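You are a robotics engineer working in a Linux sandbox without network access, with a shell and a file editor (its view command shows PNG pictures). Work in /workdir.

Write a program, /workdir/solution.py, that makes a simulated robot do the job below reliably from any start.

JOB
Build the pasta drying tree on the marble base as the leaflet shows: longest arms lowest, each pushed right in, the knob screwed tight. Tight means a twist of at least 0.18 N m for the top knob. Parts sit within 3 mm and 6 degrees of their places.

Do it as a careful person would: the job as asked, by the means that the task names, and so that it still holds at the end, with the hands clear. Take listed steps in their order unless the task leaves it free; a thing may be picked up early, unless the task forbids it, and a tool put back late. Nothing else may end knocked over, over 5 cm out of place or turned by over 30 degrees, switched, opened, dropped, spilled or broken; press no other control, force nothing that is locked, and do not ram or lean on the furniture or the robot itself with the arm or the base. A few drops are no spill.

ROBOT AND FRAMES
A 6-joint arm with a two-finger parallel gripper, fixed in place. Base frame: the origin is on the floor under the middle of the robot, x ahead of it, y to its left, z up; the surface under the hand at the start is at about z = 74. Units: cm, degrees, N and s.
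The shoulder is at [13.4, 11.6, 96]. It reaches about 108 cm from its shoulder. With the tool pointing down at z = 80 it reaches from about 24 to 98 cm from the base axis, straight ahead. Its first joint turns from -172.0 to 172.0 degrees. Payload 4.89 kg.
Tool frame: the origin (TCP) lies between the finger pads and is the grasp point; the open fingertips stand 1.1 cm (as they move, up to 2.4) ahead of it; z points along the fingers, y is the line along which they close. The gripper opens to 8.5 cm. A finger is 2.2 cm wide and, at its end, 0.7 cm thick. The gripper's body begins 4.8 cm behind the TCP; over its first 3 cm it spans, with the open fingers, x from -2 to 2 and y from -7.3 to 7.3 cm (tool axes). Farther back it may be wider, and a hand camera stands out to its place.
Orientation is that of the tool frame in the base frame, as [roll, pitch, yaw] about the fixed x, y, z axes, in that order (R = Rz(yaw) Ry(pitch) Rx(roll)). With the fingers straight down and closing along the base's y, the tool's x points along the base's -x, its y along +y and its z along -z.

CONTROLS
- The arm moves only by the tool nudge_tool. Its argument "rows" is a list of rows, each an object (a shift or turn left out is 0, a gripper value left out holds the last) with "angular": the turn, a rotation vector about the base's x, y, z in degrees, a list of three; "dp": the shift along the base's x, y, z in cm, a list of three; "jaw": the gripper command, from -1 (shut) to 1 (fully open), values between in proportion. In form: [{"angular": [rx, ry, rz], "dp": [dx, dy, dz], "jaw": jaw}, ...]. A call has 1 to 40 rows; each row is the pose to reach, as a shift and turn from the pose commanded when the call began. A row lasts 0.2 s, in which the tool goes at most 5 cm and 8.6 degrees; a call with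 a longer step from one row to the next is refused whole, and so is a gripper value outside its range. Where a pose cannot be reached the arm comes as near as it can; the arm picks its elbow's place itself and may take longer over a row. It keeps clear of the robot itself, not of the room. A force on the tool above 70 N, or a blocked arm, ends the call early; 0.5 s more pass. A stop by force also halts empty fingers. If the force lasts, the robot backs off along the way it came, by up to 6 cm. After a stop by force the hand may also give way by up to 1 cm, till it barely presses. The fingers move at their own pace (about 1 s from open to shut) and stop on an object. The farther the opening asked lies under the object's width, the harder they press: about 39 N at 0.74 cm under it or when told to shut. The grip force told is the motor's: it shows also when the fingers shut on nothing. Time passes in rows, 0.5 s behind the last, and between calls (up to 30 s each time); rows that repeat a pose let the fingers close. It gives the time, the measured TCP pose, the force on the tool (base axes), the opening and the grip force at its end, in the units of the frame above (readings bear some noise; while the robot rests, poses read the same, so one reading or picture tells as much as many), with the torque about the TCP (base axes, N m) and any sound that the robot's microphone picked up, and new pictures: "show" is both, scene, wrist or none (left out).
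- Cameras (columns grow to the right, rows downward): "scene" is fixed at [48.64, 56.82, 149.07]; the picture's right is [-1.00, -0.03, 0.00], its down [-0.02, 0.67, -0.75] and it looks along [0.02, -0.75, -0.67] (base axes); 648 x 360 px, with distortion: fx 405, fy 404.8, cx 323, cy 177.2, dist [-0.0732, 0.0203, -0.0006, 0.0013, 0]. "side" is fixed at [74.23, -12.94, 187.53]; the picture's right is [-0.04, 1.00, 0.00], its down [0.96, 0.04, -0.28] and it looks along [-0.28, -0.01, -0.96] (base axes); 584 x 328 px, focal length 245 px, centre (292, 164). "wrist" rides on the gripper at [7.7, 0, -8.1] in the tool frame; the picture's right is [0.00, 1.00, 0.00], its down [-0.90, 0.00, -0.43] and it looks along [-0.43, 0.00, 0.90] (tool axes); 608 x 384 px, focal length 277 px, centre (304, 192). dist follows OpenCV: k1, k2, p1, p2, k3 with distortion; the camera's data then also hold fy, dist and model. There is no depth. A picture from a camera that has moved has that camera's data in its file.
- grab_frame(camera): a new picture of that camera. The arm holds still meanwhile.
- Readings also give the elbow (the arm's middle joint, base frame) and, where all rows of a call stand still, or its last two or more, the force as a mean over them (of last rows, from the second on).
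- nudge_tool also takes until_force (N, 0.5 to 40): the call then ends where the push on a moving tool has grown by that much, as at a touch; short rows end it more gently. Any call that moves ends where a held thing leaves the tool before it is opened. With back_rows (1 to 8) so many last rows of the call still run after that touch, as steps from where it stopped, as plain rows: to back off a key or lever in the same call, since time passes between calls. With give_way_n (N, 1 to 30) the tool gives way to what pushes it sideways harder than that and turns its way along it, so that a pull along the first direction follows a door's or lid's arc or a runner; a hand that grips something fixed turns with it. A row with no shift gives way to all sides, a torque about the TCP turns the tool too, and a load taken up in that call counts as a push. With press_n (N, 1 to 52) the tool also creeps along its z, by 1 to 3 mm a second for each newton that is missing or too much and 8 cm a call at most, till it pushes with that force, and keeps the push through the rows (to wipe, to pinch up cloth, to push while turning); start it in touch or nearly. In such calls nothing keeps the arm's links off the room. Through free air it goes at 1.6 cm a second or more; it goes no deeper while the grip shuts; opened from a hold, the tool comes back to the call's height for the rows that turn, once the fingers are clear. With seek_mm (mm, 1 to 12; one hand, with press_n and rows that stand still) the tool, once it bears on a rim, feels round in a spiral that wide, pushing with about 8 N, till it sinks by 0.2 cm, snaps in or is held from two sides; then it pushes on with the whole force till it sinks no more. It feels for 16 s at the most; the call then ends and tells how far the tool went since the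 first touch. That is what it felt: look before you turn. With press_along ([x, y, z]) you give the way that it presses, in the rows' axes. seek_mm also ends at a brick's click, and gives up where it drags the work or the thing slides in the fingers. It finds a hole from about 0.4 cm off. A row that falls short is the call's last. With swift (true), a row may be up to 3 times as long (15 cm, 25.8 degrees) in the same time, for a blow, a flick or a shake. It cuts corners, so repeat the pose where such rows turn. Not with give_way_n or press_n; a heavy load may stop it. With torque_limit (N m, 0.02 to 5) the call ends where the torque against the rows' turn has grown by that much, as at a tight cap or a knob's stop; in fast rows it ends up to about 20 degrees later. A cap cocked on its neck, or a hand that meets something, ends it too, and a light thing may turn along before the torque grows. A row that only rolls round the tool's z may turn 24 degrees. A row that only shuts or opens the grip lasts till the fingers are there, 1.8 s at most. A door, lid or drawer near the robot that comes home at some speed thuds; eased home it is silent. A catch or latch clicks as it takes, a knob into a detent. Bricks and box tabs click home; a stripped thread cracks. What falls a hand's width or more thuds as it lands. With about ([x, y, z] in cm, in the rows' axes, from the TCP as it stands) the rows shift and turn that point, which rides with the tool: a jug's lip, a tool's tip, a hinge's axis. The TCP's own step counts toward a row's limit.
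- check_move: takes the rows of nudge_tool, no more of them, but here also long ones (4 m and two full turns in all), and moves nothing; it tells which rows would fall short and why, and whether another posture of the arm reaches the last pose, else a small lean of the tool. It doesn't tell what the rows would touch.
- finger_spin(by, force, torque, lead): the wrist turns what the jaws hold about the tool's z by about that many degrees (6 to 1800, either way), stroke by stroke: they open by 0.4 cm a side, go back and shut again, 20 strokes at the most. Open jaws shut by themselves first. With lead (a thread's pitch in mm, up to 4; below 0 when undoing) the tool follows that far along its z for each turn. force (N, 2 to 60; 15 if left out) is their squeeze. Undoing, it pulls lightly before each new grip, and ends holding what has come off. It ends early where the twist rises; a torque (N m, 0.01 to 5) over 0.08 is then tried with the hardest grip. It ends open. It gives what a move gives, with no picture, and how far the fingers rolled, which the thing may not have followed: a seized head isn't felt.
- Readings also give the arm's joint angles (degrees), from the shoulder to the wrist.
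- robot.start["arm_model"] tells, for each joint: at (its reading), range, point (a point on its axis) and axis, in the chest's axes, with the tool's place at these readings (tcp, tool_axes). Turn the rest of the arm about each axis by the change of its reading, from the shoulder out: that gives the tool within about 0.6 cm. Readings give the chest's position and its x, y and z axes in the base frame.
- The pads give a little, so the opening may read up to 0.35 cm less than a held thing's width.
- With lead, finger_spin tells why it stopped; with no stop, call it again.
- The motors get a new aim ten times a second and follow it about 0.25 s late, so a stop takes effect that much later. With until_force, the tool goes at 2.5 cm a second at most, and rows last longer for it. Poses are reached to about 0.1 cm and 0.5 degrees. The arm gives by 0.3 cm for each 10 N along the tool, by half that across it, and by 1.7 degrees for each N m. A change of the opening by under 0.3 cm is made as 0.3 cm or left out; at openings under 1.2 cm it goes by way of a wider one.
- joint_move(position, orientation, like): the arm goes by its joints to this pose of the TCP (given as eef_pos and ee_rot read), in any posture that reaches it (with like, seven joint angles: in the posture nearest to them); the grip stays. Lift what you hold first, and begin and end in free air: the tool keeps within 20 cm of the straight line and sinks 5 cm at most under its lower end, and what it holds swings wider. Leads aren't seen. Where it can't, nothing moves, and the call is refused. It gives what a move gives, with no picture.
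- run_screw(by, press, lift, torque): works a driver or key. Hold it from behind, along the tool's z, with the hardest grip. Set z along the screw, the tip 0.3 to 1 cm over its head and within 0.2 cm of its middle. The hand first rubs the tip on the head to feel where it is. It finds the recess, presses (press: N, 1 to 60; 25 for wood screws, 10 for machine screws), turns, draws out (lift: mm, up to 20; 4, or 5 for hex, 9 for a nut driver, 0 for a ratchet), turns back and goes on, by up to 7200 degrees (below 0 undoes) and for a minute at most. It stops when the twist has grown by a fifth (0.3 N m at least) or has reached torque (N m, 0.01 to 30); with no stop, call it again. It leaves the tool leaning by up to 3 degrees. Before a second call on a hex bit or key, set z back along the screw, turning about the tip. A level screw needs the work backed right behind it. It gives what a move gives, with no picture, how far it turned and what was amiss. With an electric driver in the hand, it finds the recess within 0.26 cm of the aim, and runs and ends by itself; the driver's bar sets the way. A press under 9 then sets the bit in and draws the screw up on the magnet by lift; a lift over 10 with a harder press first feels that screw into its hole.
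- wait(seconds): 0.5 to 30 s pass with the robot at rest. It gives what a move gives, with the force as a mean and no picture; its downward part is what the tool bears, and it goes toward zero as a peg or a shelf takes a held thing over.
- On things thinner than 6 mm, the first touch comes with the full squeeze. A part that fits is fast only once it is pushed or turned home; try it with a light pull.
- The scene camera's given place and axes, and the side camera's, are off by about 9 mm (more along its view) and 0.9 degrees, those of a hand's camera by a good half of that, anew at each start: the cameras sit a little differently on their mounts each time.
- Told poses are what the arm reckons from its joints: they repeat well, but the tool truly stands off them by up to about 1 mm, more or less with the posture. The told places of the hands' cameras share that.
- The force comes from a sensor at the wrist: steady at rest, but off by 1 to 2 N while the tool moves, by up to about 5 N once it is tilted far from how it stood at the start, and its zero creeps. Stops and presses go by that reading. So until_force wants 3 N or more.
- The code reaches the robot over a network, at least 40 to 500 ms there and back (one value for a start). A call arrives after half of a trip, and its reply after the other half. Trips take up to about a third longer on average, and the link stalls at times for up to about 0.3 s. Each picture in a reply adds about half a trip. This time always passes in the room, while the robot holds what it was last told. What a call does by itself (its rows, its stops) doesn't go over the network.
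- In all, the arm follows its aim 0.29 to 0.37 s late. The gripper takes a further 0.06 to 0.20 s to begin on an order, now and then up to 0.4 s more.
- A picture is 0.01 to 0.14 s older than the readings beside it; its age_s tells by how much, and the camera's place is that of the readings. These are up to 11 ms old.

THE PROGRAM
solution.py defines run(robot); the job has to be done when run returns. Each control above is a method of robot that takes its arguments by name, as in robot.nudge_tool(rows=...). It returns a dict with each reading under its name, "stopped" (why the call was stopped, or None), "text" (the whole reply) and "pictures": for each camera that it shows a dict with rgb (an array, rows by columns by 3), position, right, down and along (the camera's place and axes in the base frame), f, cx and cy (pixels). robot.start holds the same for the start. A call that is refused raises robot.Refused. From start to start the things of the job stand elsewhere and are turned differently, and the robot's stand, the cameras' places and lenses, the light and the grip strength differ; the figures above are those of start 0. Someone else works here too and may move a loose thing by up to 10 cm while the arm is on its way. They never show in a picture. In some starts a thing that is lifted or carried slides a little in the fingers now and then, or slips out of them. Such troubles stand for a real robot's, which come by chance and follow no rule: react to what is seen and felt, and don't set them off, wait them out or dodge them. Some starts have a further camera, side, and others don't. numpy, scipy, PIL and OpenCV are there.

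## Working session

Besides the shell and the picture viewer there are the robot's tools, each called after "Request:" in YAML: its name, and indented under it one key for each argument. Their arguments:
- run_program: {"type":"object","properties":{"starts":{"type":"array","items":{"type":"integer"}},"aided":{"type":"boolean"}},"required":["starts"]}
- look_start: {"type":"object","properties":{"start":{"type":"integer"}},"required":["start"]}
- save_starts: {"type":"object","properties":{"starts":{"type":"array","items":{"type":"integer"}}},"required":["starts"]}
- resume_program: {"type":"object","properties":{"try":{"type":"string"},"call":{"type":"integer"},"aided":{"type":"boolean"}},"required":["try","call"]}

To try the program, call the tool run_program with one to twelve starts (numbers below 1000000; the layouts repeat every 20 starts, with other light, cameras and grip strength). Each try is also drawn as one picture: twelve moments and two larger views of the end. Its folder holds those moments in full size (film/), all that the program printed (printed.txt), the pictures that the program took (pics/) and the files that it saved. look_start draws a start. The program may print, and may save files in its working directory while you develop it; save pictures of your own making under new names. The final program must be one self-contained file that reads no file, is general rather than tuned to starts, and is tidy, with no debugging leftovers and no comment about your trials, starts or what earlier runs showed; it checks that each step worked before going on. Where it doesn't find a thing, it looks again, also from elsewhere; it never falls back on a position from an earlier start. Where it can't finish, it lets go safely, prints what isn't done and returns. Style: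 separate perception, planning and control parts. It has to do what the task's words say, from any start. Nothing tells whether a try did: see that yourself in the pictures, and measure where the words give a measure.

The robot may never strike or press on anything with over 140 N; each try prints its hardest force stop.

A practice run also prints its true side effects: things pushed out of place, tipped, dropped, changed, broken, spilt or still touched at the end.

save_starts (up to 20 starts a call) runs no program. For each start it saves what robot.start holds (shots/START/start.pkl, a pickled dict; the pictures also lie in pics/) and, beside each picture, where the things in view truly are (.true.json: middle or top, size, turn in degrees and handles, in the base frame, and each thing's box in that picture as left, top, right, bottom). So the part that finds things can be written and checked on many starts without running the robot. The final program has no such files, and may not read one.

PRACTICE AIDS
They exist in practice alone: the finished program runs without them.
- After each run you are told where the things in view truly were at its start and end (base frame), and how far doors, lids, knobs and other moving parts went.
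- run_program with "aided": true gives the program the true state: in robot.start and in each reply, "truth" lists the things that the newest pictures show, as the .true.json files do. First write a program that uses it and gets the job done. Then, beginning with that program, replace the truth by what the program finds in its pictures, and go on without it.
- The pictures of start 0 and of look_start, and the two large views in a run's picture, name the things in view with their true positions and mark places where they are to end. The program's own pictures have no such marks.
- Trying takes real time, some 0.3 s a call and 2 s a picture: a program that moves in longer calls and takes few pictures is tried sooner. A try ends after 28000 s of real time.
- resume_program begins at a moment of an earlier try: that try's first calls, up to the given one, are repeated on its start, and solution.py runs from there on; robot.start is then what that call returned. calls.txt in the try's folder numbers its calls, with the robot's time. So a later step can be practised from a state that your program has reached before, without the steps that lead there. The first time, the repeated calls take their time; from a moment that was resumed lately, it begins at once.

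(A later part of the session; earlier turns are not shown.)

```bash
cd /workdir && cat src/a3b_grasp.py src/a4_control.py
```

```text
# ---- Where things are, and where they belong ----

class Site:
    """The table and what is on it. Parts that are built in keep their poses in the rod's frame."""

    def __init__(self, table, leaflet, rod):
        self.table, self.leaflet, self.rod = table, leaflet, rod
        self.loose, self.racks, self.built = [], [], []

    @property
    def marble(self):
        return Part(MARBLE, self.rod @ pose(-ROD_SHOULDER * UP))

    def in_room(self, part):
        return Part(part.kind, self.rod @ part.pose)

    def tree(self, without=None):
        """The marble, the rod and the built parts, but for one, as solids."""
        top = STUD.length
        rod = Solid(self.rod @ pose((top - ROD_SHOULDER) / 2 * UP), (0.71 * ROD_WIDTH, (top + ROD_SHOULDER) / 2))
        return [self.marble.solid(), rod] + [self.in_room(part).solid() for part in self.built if part is not without]

    def solids(self, without=None):
        """All that the arm has to keep clear of, but for one part and the rack that it lies in."""
        deep, wide, _ = self.table.half
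        top = self.table.frame @ pose(self.table.half[2] * UP)
        room = [Solid(top @ pose(-10 * UP), (300, 300, 10)), Solid(top @ pose((deep + 104, 0, 0)), (100, 300, 28))]
        room += [Solid(top @ pose((0, side * (wide + 106), 0)), (300, 100, 16)) for side in (1, -1)]
        racks = [rack for rack in self.racks if not without or rack.distance(without.centre) > 1.0]
        loose = [part.solid() for part in self.loose if part is not without]
        return room + leaflet_solids(self.leaflet, 0.7) + racks + loose + self.tree(without)

    def screens(self):
        """What may hide a loose part."""
        return leaflet_solids(self.leaflet, 0.3) + [Solid(each.frame, np.add(each.half, 0.3)) for each in self.tree()]

    def to_do(self):
        """The kinds of the parts that are not built in yet, in the leaflet's order."""
        kinds = list(LEAFLET_STEPS)
        for part in self.built:
            kinds.remove(part.kind)
        return kinds

    def built_in(self, family):
        return [part for part in self.built if part.kind.family == family]

    def hub_for(self, kind):
        """The hub that takes the arms of this kind."""
        return self.built_in("hub")[ARMS.index(kind)]

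    def seats(self, kind):
        """The poses in the rod's frame at which the next part of this kind may go."""
        if kind not in ARMS:
            stacked = sum(part.kind.length for part in self.built if part.kind not in ARMS)
            return [pose((MARBLE.length / 2 + stacked + kind.length / 2 - ROD_SHOULDER) * UP)]
        hub = self.hub_for(kind)
        reach = hub.kind.radius - SOCKET_DEPTH + kind.length / 2
        seats = [hub.pose @ lying(reach * heading(yaw), yaw + 180) for yaw in hub.kind.sockets]
        return [seat for seat in seats if all(np.linalg.norm(part.centre - seat[:3, 3]) > 3 for part in self.built)]


# ---- Grasps ----

HOVER, LIFT, STAND_OFF = 7.0, 6.0, 1.5
REGRIP_GAP = 3.6  # the opening with which the fingers pass an arm that is built in


def jaw_gap(kind):
    """The opening with which the fingers pass a part."""
    return 2.3 if kind in ARMS else 2 * kind.radius + 2.0


def has_fallen(part):
    """Whether a part rests otherwise than it was laid out."""
    return abs(part.centre[2] - TABLE - RACK_HEIGHT) > 0.15 if part.kind in ARMS else not part.stands


def grip_at(kind, tilt, shallow=False):
    """The tool's pose in the frame of a part that it holds with the fingers tilted this far from straight down.

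    A shallow grip keeps the fingers off what the part lies on."""
    tip, (cos, sin, _) = fingertip(2 * kind.radius), heading(tilt)
    lowest = {LONG_SLEEVE: -1.0, KNOB: -0.8 - 0.6 * abs(sin)}.get(kind, 0.35 - kind.length / 2)
    if kind in ARMS:
        lowest = -0.33 if shallow else -0.65 - 0.4 * abs(sin)
    tool = pose(((1 - tip) * sin, 0, lowest + tip * cos + 1.1 * abs(sin)), leaning(0, tilt))
    return inverse(lying(0, 0)) @ tool if kind in ARMS else backed(tool, 0.4 * shallow)


def tilts(kind, staging):
    """The tilts with which a part may be held, with their costs."""
    if staging:
        return {tilt: abs(tilt - 30) / 30 for tilt in range(-44, 61, 4)}
    if kind in ARMS:
        return {45: 0.0, 33: 0.4, 55: 0.8, 22: 1.2, 11: 2.4, 0: 3.6}
    return {0: 0.0} if kind is KNOB else {60: 0.0, 53: 0.4, 45: 1.2, 30: 2.4, 15: 3.0, 0: 3.0}


def spins(step):
    return [upright(0, yaw) for yaw in range(0, 360, step)]


def like_poses(kind, frame, step):
    """The poses, step degrees apart, that are as good as this one for a part of this kind."""
    ends = [frame] if kind is KNOB else [frame, frame @ pose(0, turn(180, 0, 0))]
    return [end @ each for end in ends for each in spins(step)]


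def carrying(held):
    """The hand and the part in it as balls in the tool frame."""
    kind = held.kind
    levels = np.linspace(-0.5, 0.5, int(kind.length / kind.radius) + 1) * max(kind.length - kind.radius, 0)
    centres = place(held.pose, levels[:, None] * UP)
    return np.r_[hand_balls(2 * kind.radius), np.c_[centres, np.full(len(centres), 1.1 * kind.radius)]]


# ---- Paths of the tool ----

def pick_path(tool):
    """The tool's poses from where it looks at a part to where it has lifted it."""
    return [backed(tool, HOVER), backed(tool, HOVER / 2), backed(tool, 1.5), tool, shifted(tool, 2 * UP),
            shifted(tool, LIFT * UP)]


def rod_lookouts(rod, tool):
    """Two poses beside the rod from which the camera sees its top past the part; tool is the pose at the seat."""
    yaw = azimuth(tool[:3, 0] + tool[:3, 2])
    rise = max(rod[2, 3] - 1.0 - tool[2, 3], 1.5)
    return [shifted(tool, rise * UP - 6.0 * heading(yaw) + side * heading(yaw + 90)) for side in (4.0, -4.0)]


def climb(beside, above):
    """The corner of the way from a pose beside the rod to one above it."""
    return shifted(above, 0.6 * (beside - above)[:3, 3] * (1, 1, 0))


def entry(kind, rod, seat, gap):
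    """The part's pose when it lacks this gap to the mouth of its socket, or to the top of the stud."""
    if kind in ARMS:
        return backed(seat, SOCKET_DEPTH + gap)
    return shifted(seat, (rod[2, 3] + STUD.length + gap + kind.length / 2 - seat[2, 3]) * UP)


def put_path(kind, rod, seat, grip):
    """The tool's poses from where it measures to where it has left the part."""
    first, last = entry(kind, rod, seat, STAND_OFF) @ grip, seat @ grip
    lookouts = [] if kind in ARMS else rod_lookouts(rod, last)
    corner = [climb(lookouts[-1], first)] if lookouts else []
    halfway = shifted(last, (first - last)[:3, 3] / 2)
    return lookouts + corner + [first, halfway, last, backed(last, 3), backed(last, HOVER)]


def socket_lookouts(site, seat, held):
    """Two tool poses near a socket: one at which the held arm's tip stands out, and one that shows the socket."""
    half, axis, aside = held.kind.length / 2, seat[:3, 2], np.cross(UP, seat[:3, 2])
    moves = box_corners((1.5, 3, 5, 7, 9), (0, 2.5, -2.5, 4, -4, 6, -6), (0, 2, 5), (0, 12, 24))
    frames = np.array([pose(seat[:3, 3] - (SOCKET_DEPTH + gap) * axis + side * aside + rise * UP,
                            turn(*-tilt * aside) @ seat[:3, :3]) for gap, side, rise, tilt in moves])
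    tools, detours = frames @ inverse(held.pose), np.linalg.norm(moves * (1, 1, 1, 0.25), axis=1)
    cameras = tools @ CAMERA_MOUNT
    tips, tails, eyes = frames[:, :3] @ (0, 0, half, 1), frames[:, :3] @ (0, 0, -half, 1), cameras[:, :3, 3]

    sight = tips + np.linspace(0, 45, 90)[:, None, None] * unit(tips - eyes)
    wood = site.tree()[1:] + site.racks + [part.solid() for part in site.loose] + leaflet_solids(site.leaflet, 0)
    to_wood, to_marble, to_table = (np.min([solid.distance(sight).min(0) for solid in solids], 0)
                                    for solids in (wood, site.tree()[:1], [site.table]))
    tip_costs = 30 * ramp(to_wood, 1.6, 0.3) + 10 * ramp(to_marble, 2.0, 0.3) + 15 * (to_table > 0)

    mouth = place(seat, (half - SOCKET_DEPTH) * UP)
    x, y, z = np.einsum("nij,pni->jpn", cameras[:, :3, :3], np.array([[mouth], [mouth + 3.5 * axis]]) - eyes)
    off_centre = np.maximum(np.abs(x) / 1.0, np.abs(y) / 0.62) / np.maximum(z, 0.1)
    sight = mouth + np.linspace(0, 1, 30)[:, None] * (eyes - mouth)[:, None]
    socket_costs = (30 * ramp(off_centre.max(0), 0.8, 1.1) + 20 * ramp(unit(mouth - eyes) @ axis, 0.45, 0.15)
                    + 20 * ramp(segment_distance(sight, tails, tips).min(1), 1.1, 0.5))
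    balls, solids = carrying(held), site.solids()
    found = [cheapest(tools, costs + detours, balls, solids, 1.0) for costs in (tip_costs, socket_costs)]
    return [tools[0] if each is None else each for each in found]


def path_costs(paths, balls, solids):
    """What speaks against each path of tool poses, infinite where it can't be taken; and its first posture."""
    paths = np.array(paths)
    joints = joints_for(paths.reshape(-1, 4, 4)).reshape(*paths.shape[:2], 6)
    room = joint_room(joints).min(1)
    able = (room > 0) & (np.abs(np.diff(joints, axis=1)).max((1, 2)) < 60) & (paths[:, 0, 2, 2] < -0.3)
    costs = np.full(len(paths), np.inf)
    if able.any():
        least = gaps(joints[able].reshape(-1, 6), balls, solids).reshape(-1, able.sum(), paths.shape[1]).min(2)
        cramped = 3 * (ramp(least, 2.0, 0.0) ** 2).sum(0) + 3 * ramp(room[able], 14, 0) ** 2
        costs[able] = np.where(least.min(0) > 0.1, cramped, np.inf)
    return costs, joints[:, 0]


def passable(path, kind, solids):
    """Whether a planned path can still be taken, now that it has been corrected by what was measured."""
    joints = joints_for(path)
    return joint_room(joints).min() > -3 and clearance(joints, hand_balls(jaw_gap(kind)), solids).min() > -0.3


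# ---- Choosing how to bring a part to its place ----

@dataclass
class Plan:
    part: Part
    pick: np.ndarray  # the one of the part's like poses that the grip refers to
    grip: np.ndarray
    put: np.ndarray
    cost: float


def ways_in(site, kind, grip):
    """The poses at which a part that is held this way may be built in, with their costs and first postures."""
    rolls = np.arange(-60, 61, 15)
    turns = [upright(0, roll) for roll in rolls] if kind in ARMS else spins(90 if kind.sockets else 10)
    seats = [site.rod @ seat @ each for seat in site.seats(kind) for each in turns]
    paths = [put_path(kind, site.rod, seat, grip) for seat in seats]
    costs, joints = path_costs(paths, hand_balls(jaw_gap(kind)), site.solids())
    if kind in ARMS:
        costs += np.resize(np.abs(rolls) / 25, len(seats))
    return seats, costs, joints


def ways_to(site, part, frames, grip):
    """Those frames in which a resting part can be taken or left with this grip, with costs and first postures."""
    frames = [frame for frame in frames if abs((frame @ grip)[2, 1]) < 0.1 and (frame @ grip)[2, 2] < -0.3]
    paths = np.reshape([pick_path(frame @ grip) for frame in frames], (-1, 6, 4, 4))
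    return frames, *path_costs(paths, hand_balls(jaw_gap(part.kind)), site.solids(part))


def plan_part(site, parts, tool, spot=None):
    """The best way to bring one of these like parts to its seat, or to this spot on the table; None if there's none."""
    kind, staging, now, best = parts[0].kind, spot is not None, joints_for([tool])[0], None
    step = 3 if staging else 90 if kind.sockets else 10
    for (tilt, cost), yaw in product(tilts(kind, staging).items(), range(0, 90, 10) if step == 90 else [0]):
        known = {}
        for part in parts:
            shallow = has_fallen(part) or staging and kind in ARMS
            grip = upright(0, yaw) @ grip_at(kind, tilt, shallow)
            picks, costs, joints = ways_to(site, part, like_poses(kind, part.pose, step), grip)
            if not np.isfinite(costs).any():
                continue
            if shallow not in known:
                known[shallow] = (ways_to(site, part, like_poses(kind, spot, step), grip) if staging
                                  else ways_in(site, kind, grip))
            puts, put_costs, put_joints = known[shallow]
            total = ((cost + costs + effort(now, joints) / 250)[:, None] + put_costs
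                     + effort(joints[:, None], put_joints) / 250)
            total -= 2 * (len(parts) > 1) * ramp(np.hypot(*(part.centre - site.rod[:3, 3])[:2]), 32, 18)
            if np.isfinite(total).any() and np.nanmin(total) < (best.cost if best else np.inf):
                pick, put = np.unravel_index(np.nanargmin(total), total.shape)
                best = Plan(part, picks[pick], grip, puts[put], total[pick, put])
    return best


def plan_regrip(site, part):
    """The grip with which an arm that is built in can be pushed on; None if it is out of reach."""
    kind, seat = part.kind, site.rod @ part.pose
    choices = list(product(tilts(kind, False).items(), range(-60, 61, 15)))
    grips = [upright(0, roll) @ grip_at(kind, tilt) for (tilt, _), roll in choices]
    paths = [put_path(kind, site.rod, seat, grip) for grip in grips]
    costs = path_costs(paths, hand_balls(REGRIP_GAP), site.solids(part))[0]
    costs += [cost + abs(roll) / 25 for (_, cost), roll in choices]
    return grips[costs.argmin()] if np.isfinite(costs).any() else None


AWKWARD = 10.0  # the cost from which a part is better put down somewhere else first


def next_choice(site, kind):
    """The loose parts of a kind to choose from: any arm, else the farthest, as the growing tree gets in the way."""
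    parts = [part for part in site.loose if part.kind is kind]
    return parts if kind in ARMS else sorted(parts, key=lambda part: np.linalg.norm(part.centre - SHOULDER))[-1:]


def rehearse(site, tool):
    """Goes through the steps that are left. Yields each part that is hard to reach, and the site as it is by then."""
    later = Site(site.table, site.leaflet, site.rod)
    later.loose, later.racks, later.built = list(site.loose), site.racks, list(site.built)
    for kind in site.to_do():
        parts = next_choice(later, kind)
        plan = parts and plan_part(later, parts, tool)
        if parts and (not plan or plan.cost > AWKWARD):
            yield plan.part if plan else parts[0], later
        if parts:
            later.loose.remove(plan.part if plan else parts[0])
        later.built.append(Part(kind, inverse(later.rod) @ plan.put if plan else later.seats(kind)[0]))


def free_spots(site, part):
    """A few poses at which the part may rest on the table, the handiest first."""
    kind, (deep, wide, half) = part.kind, site.table.half
    spots = box_corners(np.arange(6 - deep, deep - 6, 3), np.arange(6 - wide, wide - 6, 3), [half])
    spots = place(site.table.frame, spots)
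    room = np.min([solid.distance(spots + UP) for solid in site.solids(part)[1:] + site.racks], 0)
    room -= kind.length / 2 if kind in ARMS else kind.radius
    costs = (np.abs(np.hypot(*(spots - SHOULDER)[:, :2].T) - 62) / 10 + np.linalg.norm(spots - part.centre, axis=1) / 60
             + 4 * ramp(room, 9, 3) + 99 * (room < 3) + 4 * ramp(np.hypot(*(spots - site.rod[:3, 3])[:, :2].T), 30, 15))
    for _ in range(6):
        spot = spots[costs.argmin()]
        costs[np.linalg.norm(spots - spot, axis=1) < 7] = np.inf
        yield (lying(spot + kind.radius * UP, azimuth(spot - SHOULDER) + 40) if kind in ARMS
               else upright(spot + kind.length / 2 * UP))


def plan_staging(site, part, later, tool):
    """A way to put a part on a free spot of the table where it is easy to reach later; None if there's none."""
    for spot in free_spots(site, part):
        onward = plan_part(later, [Part(part.kind, spot)], tool)
        plan = onward and onward.cost < AWKWARD and plan_part(site, [part], tool, spot)
        if plan:
            return plan
    return None


def places_to_leave(site, held, origin):
    """Poses at which the held part can be left: where it came from, then free spots of the table."""
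    yield origin
    part = Part(held.kind, origin)
    for spot in free_spots(site, part):
        frames, costs, _ = ways_to(site, part, like_poses(part.kind, spot, 3), inverse(held.pose))
        if np.isfinite(costs).any():
            yield frames[costs.argmin()]


# ======================================================================================
# Control: moves, the gripper and pictures.
# ======================================================================================

class Arm:
    """Drives the robot, and keeps track of where its tool is and what it holds."""

    def __init__(self, robot):
        self.robot = robot
        self.reply = robot.start
        self.pose = self.measured()  # as commanded
        self.readings = 1  # on how many readings that pose rests
        self.jaw = WIDEST
        self.held = None  # the part in the hand, with its pose in the tool frame
        self.hand_camera = HandCamera()

    def measured(self):
        return pose(self.reply["eef_pos"], Rotation.from_euler("xyz", self.reply["ee_rot"], degrees=True).as_matrix())

    @property
    def opening(self):
        return self.reply["grip_width"]

    @property
    def stopped(self):
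        return self.reply["stopped"] or ""

    @property
    def load(self):
        """The pose of the held part."""
        return self.pose @ self.held.pose

    def tool_for(self, frame):
        """The tool's pose that brings the held part to this pose."""
        return frame @ inverse(self.held.pose)

    def balls(self):
        return carrying(self.held) if self.held else np.r_[hand_balls(self.opening), hand_balls(self.jaw)]

    def resume(self):
        """Takes up the pose at which the robot has ended a call by itself."""
        self.pose, self.readings = self.measured(), 1

    def call(self, control, **arguments):
        try:
            self.reply = control(**arguments)
        except self.robot.Refused as refusal:
            raise Trouble(f"the robot refused a call: {refusal}") from refusal

    def send(self, poses, **options):
        """Runs one row for each pose. Returns whether the move ended early, which only its options may allow."""
        while poses:
            rows = []
            for each in poses[:40]:
                swing = turn_vector(each[:3, :3] @ self.pose[:3, :3].T)
                if np.linalg.norm(swing) > 165:
                    break
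                rows.append({"dp": (each - self.pose)[:3, 3].tolist(), "angular": swing.tolist(),
                             "jaw": float(np.clip(2 * self.jaw / WIDEST - 1, -1, 1))})
            self.call(self.robot.nudge_tool, rows=rows, **options)
            self.pose, poses = poses[len(rows) - 1], poses[len(rows):]
            miss = offset(self.pose, self.measured())
            early = self.stopped or np.linalg.norm(miss[:3]) > 1.0 or np.linalg.norm(miss[3:]) > 3.0
            if early:
                self.resume()
            self.check_grip()
            if early and not options:
                raise Trouble(self.stopped or "the arm fell short of its aim")
            if early:
                return True
        return False

    def move(self, *goals, step=3.0, **options):
        """Goes straight from goal to goal, by at most step for each row."""
        if joint_room(joints_for(goals)).min() < -5:
            raise Trouble("the pose is out of reach")
        poses, last = [], self.pose
        for goal in goals:
            change = offset(last, goal)
            count = int(max(np.linalg.norm(change[:3]) / step, np.linalg.norm(change[3:]) / 6.0)) + 1
            poses += [nudged(last, change * (i + 1) / count) for i in range(count)]
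            last = goal
        return self.send(poses, **options)

    def feel(self, goal, step, force):
        """Goes straight toward the goal until the force has grown by this much. Returns whether it has."""
        way = unit((goal - self.pose)[:3, 3] + 1e-9)
        touched = self.move(goal, step=step, until_force=force)
        if "on the row's line" in self.stopped:
            self.pose = shifted(goal, way * ((self.pose - goal)[:3, 3] @ way))
        return touched

    def go(self, goal, solids):
        """Takes the tool to a pose by a way that is clear of the solids, with a short halt at each corner."""
        corners, poses = route(self.pose, goal, self.balls(), solids), [self.pose]
        for start, end in zip(corners, corners[1:]):
            if np.abs(end - start).max() < 0.01:
                continue
            way = forward(sweep(start, end, 0.4))[0]
            for here, onward in zip(way, way[1:]):
                change = offset(poses[-1], onward)
                if np.linalg.norm(change[:3]) > 4.8 or np.linalg.norm(change[3:]) > 8.3:
                    poses.append(here)
            poses += [way[-1]] * 2
        self.send(poses[1:])

    def seek(self, force):
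        """Feels round for a hole straight below, and pushes what is held into it."""
        self.send([self.pose] * 2, press_n=force, press_along=[0, 0, -1], seek_mm=2)
        self.resume()

    def spin(self, degrees, torque):
        """Screws what lies between the fingers. Returns how far they rolled, and whether the torque was reached."""
        self.held = None
        self.call(self.robot.finger_spin, by=degrees, force=20, torque=torque, lead=THREAD_PITCH * np.sign(degrees))
        self.resume()
        self.jaw = self.opening
        return abs(self.reply["fingers rolled"]), "torque asked" in self.stopped

    def set_jaw(self, opening):
        self.jaw = opening
        self.send([self.pose])

    def grip(self, part):
        """Shuts the fingers on a part, whose pose is given in the room. They bring it to the middle between them."""
        self.set_jaw(0.0)
        tool = nudged(self.pose, offset(self.pose, self.measured()) * (1, 0, 1, 0, 1, 0))
        self.held = Part(part.kind, inverse(tool) @ part.pose)
        try:
            self.check_grip(0.82 if part.kind in ARMS else 0.65)
        except Slipped:
            self.release(part.kind)
            raise

    def check_grip(self, least=0.65):
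        """The opening has to match the held part, and be at least this share of its greatest width."""
        kind = self.held and self.held.kind
        if kind and ("left the tool" in self.stopped or not least < self.opening / (2 * kind.radius) < 1.25):
            self.held = None
            raise Slipped(f"the {kind.name} is not in the hand")

    def release(self, kind):
        """Opens the fingers and draws them back from a part of this kind."""
        self.held = None
        self.set_jaw(jaw_gap(kind))
        self.move(backed(self.pose, 2), backed(self.pose, HOVER), step=1.5)

    def look(self):
        """A picture from the hand camera, once the arm has settled. It also keeps the commanded pose from drifting."""
        self.call(self.robot.nudge_tool, rows=[{}], show="wrist")
        view = View(self.reply["pictures"]["wrist"], self.hand_camera, self.opening)
        self.readings = min(self.readings + 1, 8)
        self.pose = nudged(self.pose, offset(self.pose, view.tool) / self.readings)
        self.check_grip()
        return view
```

```bash
cd /workdir && cat src/a5_job.py
```

```text
# ======================================================================================
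# The job
# ======================================================================================

class Scout:
    """Looks round with the hand camera and finds out where everything is."""

    def __init__(self, arm, scene_camera):
        self.arm = arm
        self.site = None
        self.rounds = 0
        self.home = shifted(arm.pose, max(TABLE + 40 - arm.pose[2, 3], 0) * UP)
        eye, sight = np.array(scene_camera["position"]), np.array(scene_camera["along"])
        middle = eye + sight * (TABLE - eye[2]) / sight[2]
        self.area = upright(middle, azimuth(middle - SHOULDER))  # the fixed camera is aimed at the table

    def airspace(self, height):
        """The room below this height over the table, where anything may stand."""
        ahead = self.area[:3, 0]
        return Solid(upright(SHOULDER * (1, 1, 0) + 140 * ahead, azimuth(ahead)), (100, 200, TABLE + height))

    def overview(self, distance, height):
        """Pictures of the whole table, each time from other places. The arm stays above the height."""
        arm, views = self.arm, []
        self.rounds += 1
        arm.jaw = WIDEST
        known, high = self.site.solids() if self.site else [], [self.airspace(height)]
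        tilts, yaws = np.arange(-20, 56, 5), np.arange(0, 360, 10)
        side = np.sign(place(inverse(self.area), arm.pose[:3, 3])[1])
        for i, along in enumerate((48, 36, 22, 8, -8, -22, -36, -48)):
            spot = place(self.area, (-8 if i % 2 else 14, side * along + 4 * (self.rounds % 3 - 1), 0))
            poses = viewpoints(spot, distance, yaws, tilts)
            twist = joints_for(poses)[:, 5] + 100 * side * np.sign(along)
            costs = np.abs(np.tile(tilts, len(yaws)) - 17) + 0.15 * np.abs(twist)
            goal = cheapest(poses, costs, arm.balls(), known + high)
            if goal is not None:
                arm.go(goal, known + high if views or not known else known)
                views.append(arm.look())
        return views

    def close_ups(self, shoulder):
        """Pictures of the top of the rod from all round."""
        arm, views = self.arm, []
        for yaw in azimuth(SHOULDER - shoulder) + np.arange(135, -141, -55):
            goal = cheapest(viewpoints(shoulder, 10, [yaw], [-20], 110), [0], arm.balls(), [self.airspace(29)], -1.5)
            if goal is not None:
                arm.go(goal, [self.airspace(27)])
                views.append(arm.look())
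        arm.move(shifted(arm.pose, 4 * UP))
        return views

    def round_the_tree(self):
        """Pictures of the tree from several sides."""
        arm, site, views = self.arm, self.site, []
        arm.jaw = WIDEST
        middle = place(site.rod, -9 * UP)
        turns, tilts = np.arange(-20, 21, 10), np.arange(20, 61, 10)
        costs = np.abs(box_corners(turns, tilts) - (0, 50)).sum(1)
        for yaw in azimuth(middle - SHOULDER) + np.array([-120, -40, 40, 120]):
            goal = cheapest(viewpoints(middle, 32, yaw + turns, tilts), costs, arm.balls(), site.solids(), 2.9)
            if goal is not None:
                arm.go(goal, site.solids())
                views.append(arm.look())
        return views

    def calibrate(self, views):
        """Learns the camera's place and colour cast, until the site is known."""
        if not self.site:
            greys = [warmth(view.smooth[60:230:4, 200:400:4]) for view in views[:8]]
            self.arm.hand_camera.cast, self.arm.hand_camera.error = float(np.median(greys)), calibrate(views)

    def find_rod(self, marble, views):
        """The rod's frame, or None, from a rough pose of the marble. Adds the pictures that it takes to the views."""
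        site = self.site
        if site and marble_has_stayed(site, views):
            return site.rod
        if marble is None:
            return None
        if site and PALE_HUB not in site.to_do():  # the top hub hides the rod
            return shifted(site.rod, (fit_marble(marble, views).pose - site.marble.pose)[:3, 3] * (1, 1, 0))
        close = self.close_ups(fit_marble(marble, views).pose[:3, 3] + ROD_SHOULDER * UP)
        views += close
        self.calibrate(views)
        middle = fit_marble(marble, views).pose[:2, 3]
        guess = upright((*middle, TABLE + MARBLE.length / 2 + ROD_SHOULDER), azimuth(site.rod[:3, 0]) if site else 0)
        return fit_rod(guess, close, 0.5, range(-45, 45, 5))

    def find_site(self, views):
        """Finds the table, the leaflet and the rod."""
        top = TopView(list(views), self.area, (60, 85))
        leaflet, rod = find_leaflet(top), self.find_rod(find_marble(top), views)
        if rod is None or leaflet is None and not self.site:
            raise Trouble("the marble base with its rod, or the leaflet, was not found")
        if not self.site:
            self.site = Site(find_table(top), leaflet, rod)
            self.area = shifted(self.site.table.frame, self.site.table.half[2] * UP)
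        self.site.rod, self.site.leaflet = rod, self.site.leaflet if leaflet is None else leaflet

    def take_stock(self, views):
        """Finds the loose parts and the racks. Returns whether all parts are there."""
        site, kinds = self.site, self.site.to_do()
        top = TopView(views, self.area, np.add(site.table.half[:2], 4), site.screens())
        allowed = top.within(Solid(self.area, site.table.half), -1.0)
        site.loose = find_parts(top, kinds, allowed, site.loose)
        site.racks = find_racks(top, site.loose, allowed)
        return len(site.loose) == len(kinds)

    def explore(self):
        """Finds everything anew, with a second, closer round of pictures if a part is missing."""
        if not self.rounds:
            self.arm.move(self.home)
        views = self.overview(50, 29)
        self.calibrate(views)
        self.find_site(views)
        if not self.take_stock(views):
            self.take_stock(views + self.overview(36, 13))


class Builder:
    """Builds the tree step by step."""

    PATIENCE = 8  # setbacks in a row, without a part built in between
    TIGHT = 0.26  # N m
    WINDING = 1500  # the degrees that the knob needs at least to come down on the stack
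    # Where an arm's tip is tried, above and beside the measured socket; it is measured anew for each round.
    PROBES = ([(0.02, 0), (-0.15, 0), (0.19, 0), (0.02, 0.17), (0.02, -0.17), (-0.32, 0)],
              [(0.02, 0), (0.36, 0), (0.2, 0.16), (0.2, -0.16), (-0.16, 0.16), (-0.16, -0.16), (0.53, 0),
               (0.38, 0.16), (0.38, -0.16), (-0.49, 0), (0.7, 0)])

    def __init__(self, robot):
        self.arm = Arm(robot)
        self.scout = Scout(self.arm, robot.start["pictures"]["scene"])
        self.origin = None  # where the held part was taken from
        self.wound, self.tight = 0.0, False  # how far the knob has been turned, and whether it is tight
        self.doubtful = []  # built arms that could be neither seen nor felt to be right in

    @property
    def site(self):
        return self.scout.site

    def go(self, goal):
        self.arm.go(goal, self.site.solids())

    def look_from(self, tools):
        views = []
        for tool in tools:
            self.go(tool)
            views.append(self.arm.look())
        return views

    # ---- Taking and leaving parts ----

    def locate(self, part, hover):
        """The present pose of a loose part; one that lies is also looked at from the side."""
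        arm, site = self.arm, self.site
        arm.jaw = jaw_gap(part.kind)
        asides = np.array([hover @ pose((0, side, -1)) for side in (5, -5)])
        aside = None if part.stands else cheapest(asides, -asides[:, 2, 3], hand_balls(arm.jaw), site.solids())
        views = self.look_from([hover] if aside is None else [aside, hover])
        found = fit_resting(part, views, site.screens(), (10, 6, 4, 2, 2), askew=len(views) > 1)
        if found.outer < 0.6 or not looks_right(Part(part.kind, found.pose), views, site.screens()):
            raise Trouble(f"the {part.kind.name} is not where it was")
        return found.pose

    def close_on(self, part, tool):
        """Comes in from the pose where the part was looked at, and grips it."""
        arm = self.arm
        arm.move(backed(tool, HOVER / 2))
        if arm.feel(tool, 0.5, 7):
            if offset(tool, arm.pose)[2] < -0.3:
                arm.move(backed(tool, HOVER))
                raise Trouble(f"the fingers met something on their way to the {part.kind.name}")
            arm.move(backed(arm.pose, 0.1))
        arm.grip(part)

    def take(self, plan, replan):
        """Looks at the part from close by, grips it and lifts it. Returns the plan that it came to."""
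        arm, part = self.arm, plan.part
        for _ in range(6):
            seen = self.locate(part, backed(plan.pick @ plan.grip, HOVER))
            change, had_fallen = offset(part.pose, seen), has_fallen(part)
            plan.pick, part.pose = seen @ inverse(part.pose) @ plan.pick, seen
            if (np.linalg.norm(change[:3]) > 0.8 or np.linalg.norm(change[3:]) > 4 or has_fallen(part) > had_fallen
                    or not passable(pick_path(plan.pick @ plan.grip), part.kind, self.site.solids(part))):
                plan = replan(part)
                if plan is None:
                    break
                continue
            self.origin = plan.pick
            try:
                self.close_on(Part(part.kind, plan.pick), plan.pick @ plan.grip)
                arm.move(shifted(arm.pose, 2 * UP), shifted(arm.pose, LIFT * UP), step=1.5)
            except Slipped:
                continue
            self.site.loose.remove(part)
            return plan
        raise Trouble(f"the {part.kind.name} could not be picked up")

    def measure_held(self, views):
        held = self.arm.held
        held.pose = fit_held(held.kind, held.pose, views)

    def check_room(self, path, solids):
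        if not passable(path, self.arm.held.kind, solids):
            raise Trouble(f"there is no room with the {self.arm.held.kind.name} as it sits in the hand")

    def resting_at(self, spot):
        """The tool's pose that leaves the held part at a spot."""
        rest = self.arm.tool_for(spot)
        self.check_room(pick_path(rest), self.site.solids(Part(self.arm.held.kind, spot)))
        return rest

    def put_down(self, spot):
        """Lowers the held part onto a spot until it rests there."""
        arm, kind = self.arm, self.arm.held.kind
        self.measure_held(self.look_from([shifted(self.resting_at(spot), LIFT * UP)]))
        rest = self.resting_at(spot)
        arm.move(shifted(rest, LIFT * UP))
        if arm.feel(shifted(rest, 1.2 * UP), 0.5, 7):
            arm.move(shifted(rest, LIFT * UP))
            raise Trouble(f"something is in the way of the {kind.name}")
        arm.feel(shifted(rest, -0.1 * UP), 0.12, 4)
        self.site.loose.append(Part(kind, spot))
        arm.release(kind)

    def put_away(self):
        """Leaves whatever is in the hand at a safe place."""
        for spot in places_to_leave(self.site, self.arm.held, self.origin) if self.arm.held else ():
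            with suppress(Trouble):
                self.put_down(spot)
            if not self.arm.held:
                return
        if self.arm.held:
            raise Trouble(f"no place was found for the {self.arm.held.kind.name}")

    def bring_within_reach(self):
        """Moves the parts that could not be taken straight to their seats when their turn comes."""
        site, arm = self.site, self.arm
        for part, later in rehearse(site, arm.pose):
            plan = plan_staging(site, part, later, arm.pose)
            if plan:
                self.put_down(self.take(plan, lambda seen: plan_staging(site, seen, later, arm.pose)).put)

    # ---- Sleeves, hubs and the knob. A seat is a pose in the rod's frame. ----

    def height_over(self, seat):
        return (self.arm.load - self.site.rod @ seat)[2, 3]

    def over_stud(self, seat):
        """Measures the rod and the held part against each other, and sets the part just over the stud."""
        site, arm = self.site, self.arm
        views = self.look_from(rod_lookouts(site.rod, arm.tool_for(site.rod @ seat)))
        self.measure_held(views)
        rod = fit_rod(site.rod, views, 0.5, held=arm.held.solid(0.1))
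        if rod is None:
            raise Trouble("the rod is not where it was")
        site.rod = rod
        self.check_room(put_path(arm.held.kind, rod, rod @ seat, inverse(arm.held.pose)), site.solids())
        above = arm.tool_for(entry(arm.held.kind, rod, rod @ seat, STAND_OFF))
        arm.move(climb(arm.pose, above), above, above)
        arm.move(shifted(above, (0.5 - STAND_OFF) * UP))

    def onto_rod(self, seat, depth):
        """Lowers the held part until the stud is this deep in it; it feels round for the stud if it has to."""
        arm = self.arm
        for _ in range(3):
            self.over_stud(seat)
            start = arm.pose
            deep = shifted(start, -(0.5 + depth) * UP)
            if arm.feel(shifted(deep, -0.6 * UP), 0.1, 4) and arm.pose[2, 3] > deep[2, 3]:
                arm.seek(12)
            if arm.pose[2, 3] < deep[2, 3] + 0.15:
                return
            arm.move(shifted(arm.pose, (start[2, 3] + STAND_OFF - arm.pose[2, 3]) * UP), step=0.5)
        raise Trouble(f"the {arm.held.kind.name} does not go onto the rod")

    def slide_down(self, seat):
        """Lowers the held sleeve or hub down the rod. Returns whether it is felt to land at its seat."""
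        arm = self.arm
        self.onto_rod(seat, STUD.length + 0.75)
        if self.height_over(seat) > 0.8:
            arm.feel(shifted(arm.pose, (0.6 - self.height_over(seat)) * UP), 0.5, 22)
        landed = arm.feel(shifted(arm.pose, (-0.7 - self.height_over(seat)) * UP), 0.1, 10)
        return landed and abs(self.height_over(seat)) < 0.3

    def thread(self, seat):
        """Builds in the held sleeve or hub."""
        site, arm, kind = self.site, self.arm, self.arm.held.kind
        lookout = backed(arm.tool_for(site.rod @ seat), HOVER)
        try:
            felt = self.slide_down(seat)
            arm.release(kind)
        except Slipped:  # it may have slid home by itself
            felt = False
            arm.set_jaw(jaw_gap(kind))
        found = fit_on_rod(site, Part(kind, seat), self.look_from([lookout]))
        change = offset(site.rod @ seat, found.pose)
        seen = found.outer > 0.4 and abs(change[2]) < 0.3
        if not (felt or seen):
            raise Trouble(f"the {kind.name} does not sit where it belongs")
        site.built.append(Part(kind, seat @ upright(0, seen * change[5])))

    def set_knob(self, seat):
        """Sets the held knob on the stud, and keeps hold of it."""
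        self.onto_rod(seat, 0.42)
        self.site.built.append(Part(KNOB, seat))
        self.wound = 0.0

    def return_to_knob(self):
        site, arm = self.site, self.arm
        knob, = site.built_in("knob")
        tool = shifted(site.rod @ knob.pose @ grip_at(KNOB, 0), 0.3 * UP)
        arm.jaw = jaw_gap(KNOB)
        self.go(backed(tool, HOVER))
        try:
            self.close_on(site.in_room(knob), tool)
        except Slipped:
            site.built.remove(knob)
            raise

    def tighten(self):
        """Screws the knob down. If it binds too soon, its thread has caught askew: it is undone and begun again."""
        arm = self.arm
        if not arm.held:
            self.return_to_knob()
        try:
            for _ in range(8):
                rolled, binds = arm.spin(1800, self.TIGHT)
                self.wound += rolled
                self.tight = binds and self.wound > self.WINDING
                if self.tight:
                    return
                if binds:
                    self.wound = max(self.wound - arm.spin(-self.wound - 90, 1.0)[0], 0.0)
            raise Trouble("the knob does not get tight")
        finally:
            arm.release(KNOB)

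    # ---- Arms ----

    def measure_socket(self, seat):
        """Measures the held arm and the hub. Returns the seat as it is seen, at the height that the stack gives it."""
        site, arm, kind = self.site, self.arm, self.arm.held.kind
        hub, views = site.hub_for(kind), self.look_from(socket_lookouts(site, site.rod @ seat, arm.held))
        self.measure_held(views)
        found = fit_hub(site, hub, views, [Part(kind, view.tool @ arm.held.pose).solid(0.1) for view in views])
        if found.outer > 0.5:
            return levelled(inverse(site.rod) @ found.pose @ inverse(hub.pose) @ seat, seat[2, 3])
        if marble_has_stayed(site, views):
            return seat
        raise Trouble(f"the {hub.kind.name} is not where it was")

    def probe(self, aim):
        """Pushes the held arm along its axis until it meets something. Returns what it lacks, if it has gone in."""
        arm = self.arm
        before = arm.tool_for(backed(aim, SOCKET_DEPTH + 0.4))
        arm.move(before)
        touched = arm.feel(arm.tool_for(backed(aim, -0.8)), 0.1, 3)
        lack = -offset(aim, arm.load)[2]
        if touched and lack < SOCKET_DEPTH / 2:
            return lack
        arm.move(before, step=0.5)
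        return None

    def push_in(self, seat):
        """Sets the held arm into its socket."""
        site, arm, kind = self.site, self.arm, self.arm.held.kind
        for probes in self.PROBES:
            part = Part(kind, self.measure_socket(seat))
            aim = site.rod @ part.pose
            self.check_room(put_path(kind, site.rod, aim, inverse(arm.held.pose)), site.solids())
            self.go(arm.tool_for(entry(kind, site.rod, aim, STAND_OFF)))
            for up, aside in probes:
                lack = self.probe(shifted(aim, up * UP + aside * np.cross(UP, aim[:3, 2])))
                if lack is not None:
                    site.built.append(part)
                    arm.release(kind)
                    self.push_home(part, [arm.look()], felt=-0.25 < lack < 0.12)
                    return
            arm.move(arm.tool_for(entry(kind, site.rod, aim, STAND_OFF)))
        raise Trouble(f"the {kind.name} does not go into its socket")

    def seen_lack(self, part, views):
        """What a built arm lacks to its seat in these pictures, or None if it isn't seen. Notes the way it points."""
        site = self.site
        found = fit_in_socket(site, part, views)
        if not found.support[FLANK] > 0.4:
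            return None
        ends = [place(frame, -part.kind.length / 2 * UP) for frame in (inverse(site.rod) @ found.pose, part.pose)]
        part.pose = upright(0, azimuth(ends[0]) - azimuth(ends[1])) @ part.pose
        return -offset(site.rod @ part.pose, found.pose)[2]

    def push_on(self, part, grip, lack):
        """Takes hold of a built arm, lifts it level so that it cannot bind, and pushes. Returns how far it went."""
        site, arm, kind = self.site, self.arm, part.kind
        seat = site.rod @ part.pose
        hanging = sagging(kind, seat, lack)
        arm.jaw = REGRIP_GAP
        self.go(backed(hanging @ grip, HOVER))
        try:
            self.close_on(Part(kind, hanging), hanging @ grip)
        except Slipped:
            site.built.remove(part)
            raise Trouble(f"the {kind.name} is not in its socket") from None
        try:
            arm.move(arm.tool_for(backed(seat, lack + 0.1)), step=0.2)
            arm.feel(arm.tool_for(backed(seat, -1.0)), 0.1, 3)
            return lack + offset(seat, arm.load)[2]
        finally:
            arm.release(kind)

    def push_home(self, part, views, felt=True):
        """Returns whether a built arm is right in. It is pushed on until it is seen so, or goes no farther."""
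        for _ in range(3):
            lack = self.seen_lack(part, views)
            if felt and lack is not None and lack < 0.2:
                return True
            grip = plan_regrip(self.site, part)
            if grip is None:
                break
            if self.push_on(part, grip, np.clip(lack or 0, 0, 1.2)) < 0.15:
                return True
            views, felt = [self.arm.look()], True
        return False

    def inspect(self):
        """Looks the finished tree over."""
        self.doubtful = self.site.built_in("arm")
        views = self.scout.round_the_tree()
        self.doubtful = [part for part in self.doubtful if not self.push_home(part, views)]

    # ---- The whole ----

    def step(self, kind):
        """Fetches a part of this kind and builds it in."""
        site, arm = self.site, self.arm
        parts = next_choice(site, kind)
        plan = parts and plan_part(site, parts, arm.pose)
        if not plan:
            raise Trouble(f"no {kind.name} was found within reach")
        plan = self.take(plan, lambda seen: plan_part(site, [seen], arm.pose))
        build_in = self.push_in if kind in ARMS else self.set_knob if kind is KNOB else self.thread
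        build_in(inverse(site.rod) @ plan.put)

    def to_do(self):
        return self.site.to_do() if self.site else LEAFLET_STEPS

    def carry_on(self):
        """Looks round, and does all that is left to do."""
        self.put_away()
        self.scout.explore()
        self.bring_within_reach()
        while self.to_do():
            self.step(self.to_do()[0])
        if not self.tight:
            self.tighten()
        self.inspect()

    def build(self):
        setbacks = []
        while setbacks.count(len(self.to_do())) < self.PATIENCE:
            try:
                self.carry_on()
                break
            except (Trouble, ValueError) as trouble:
                print(f"Setback: {trouble}.")
                setbacks.append(len(self.to_do()))
        if self.site:
            with suppress(Trouble):
                self.put_away()
            with suppress(Trouble):
                self.go(self.scout.home)

    def left_undone(self):
        return ([f"a {kind.name} is not built in" for kind in self.to_do()]
                + [f"a {part.kind.name} may not be right in" for part in self.doubtful]
                + ["the knob is not tight"] * (not self.tight))


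def run(robot):
    builder = Builder(robot)
    builder.build()
    undone = builder.left_undone()
    print("Not done: " + "; ".join(undone) + "." if undone else "The tree is built and its knob is tight.")
```

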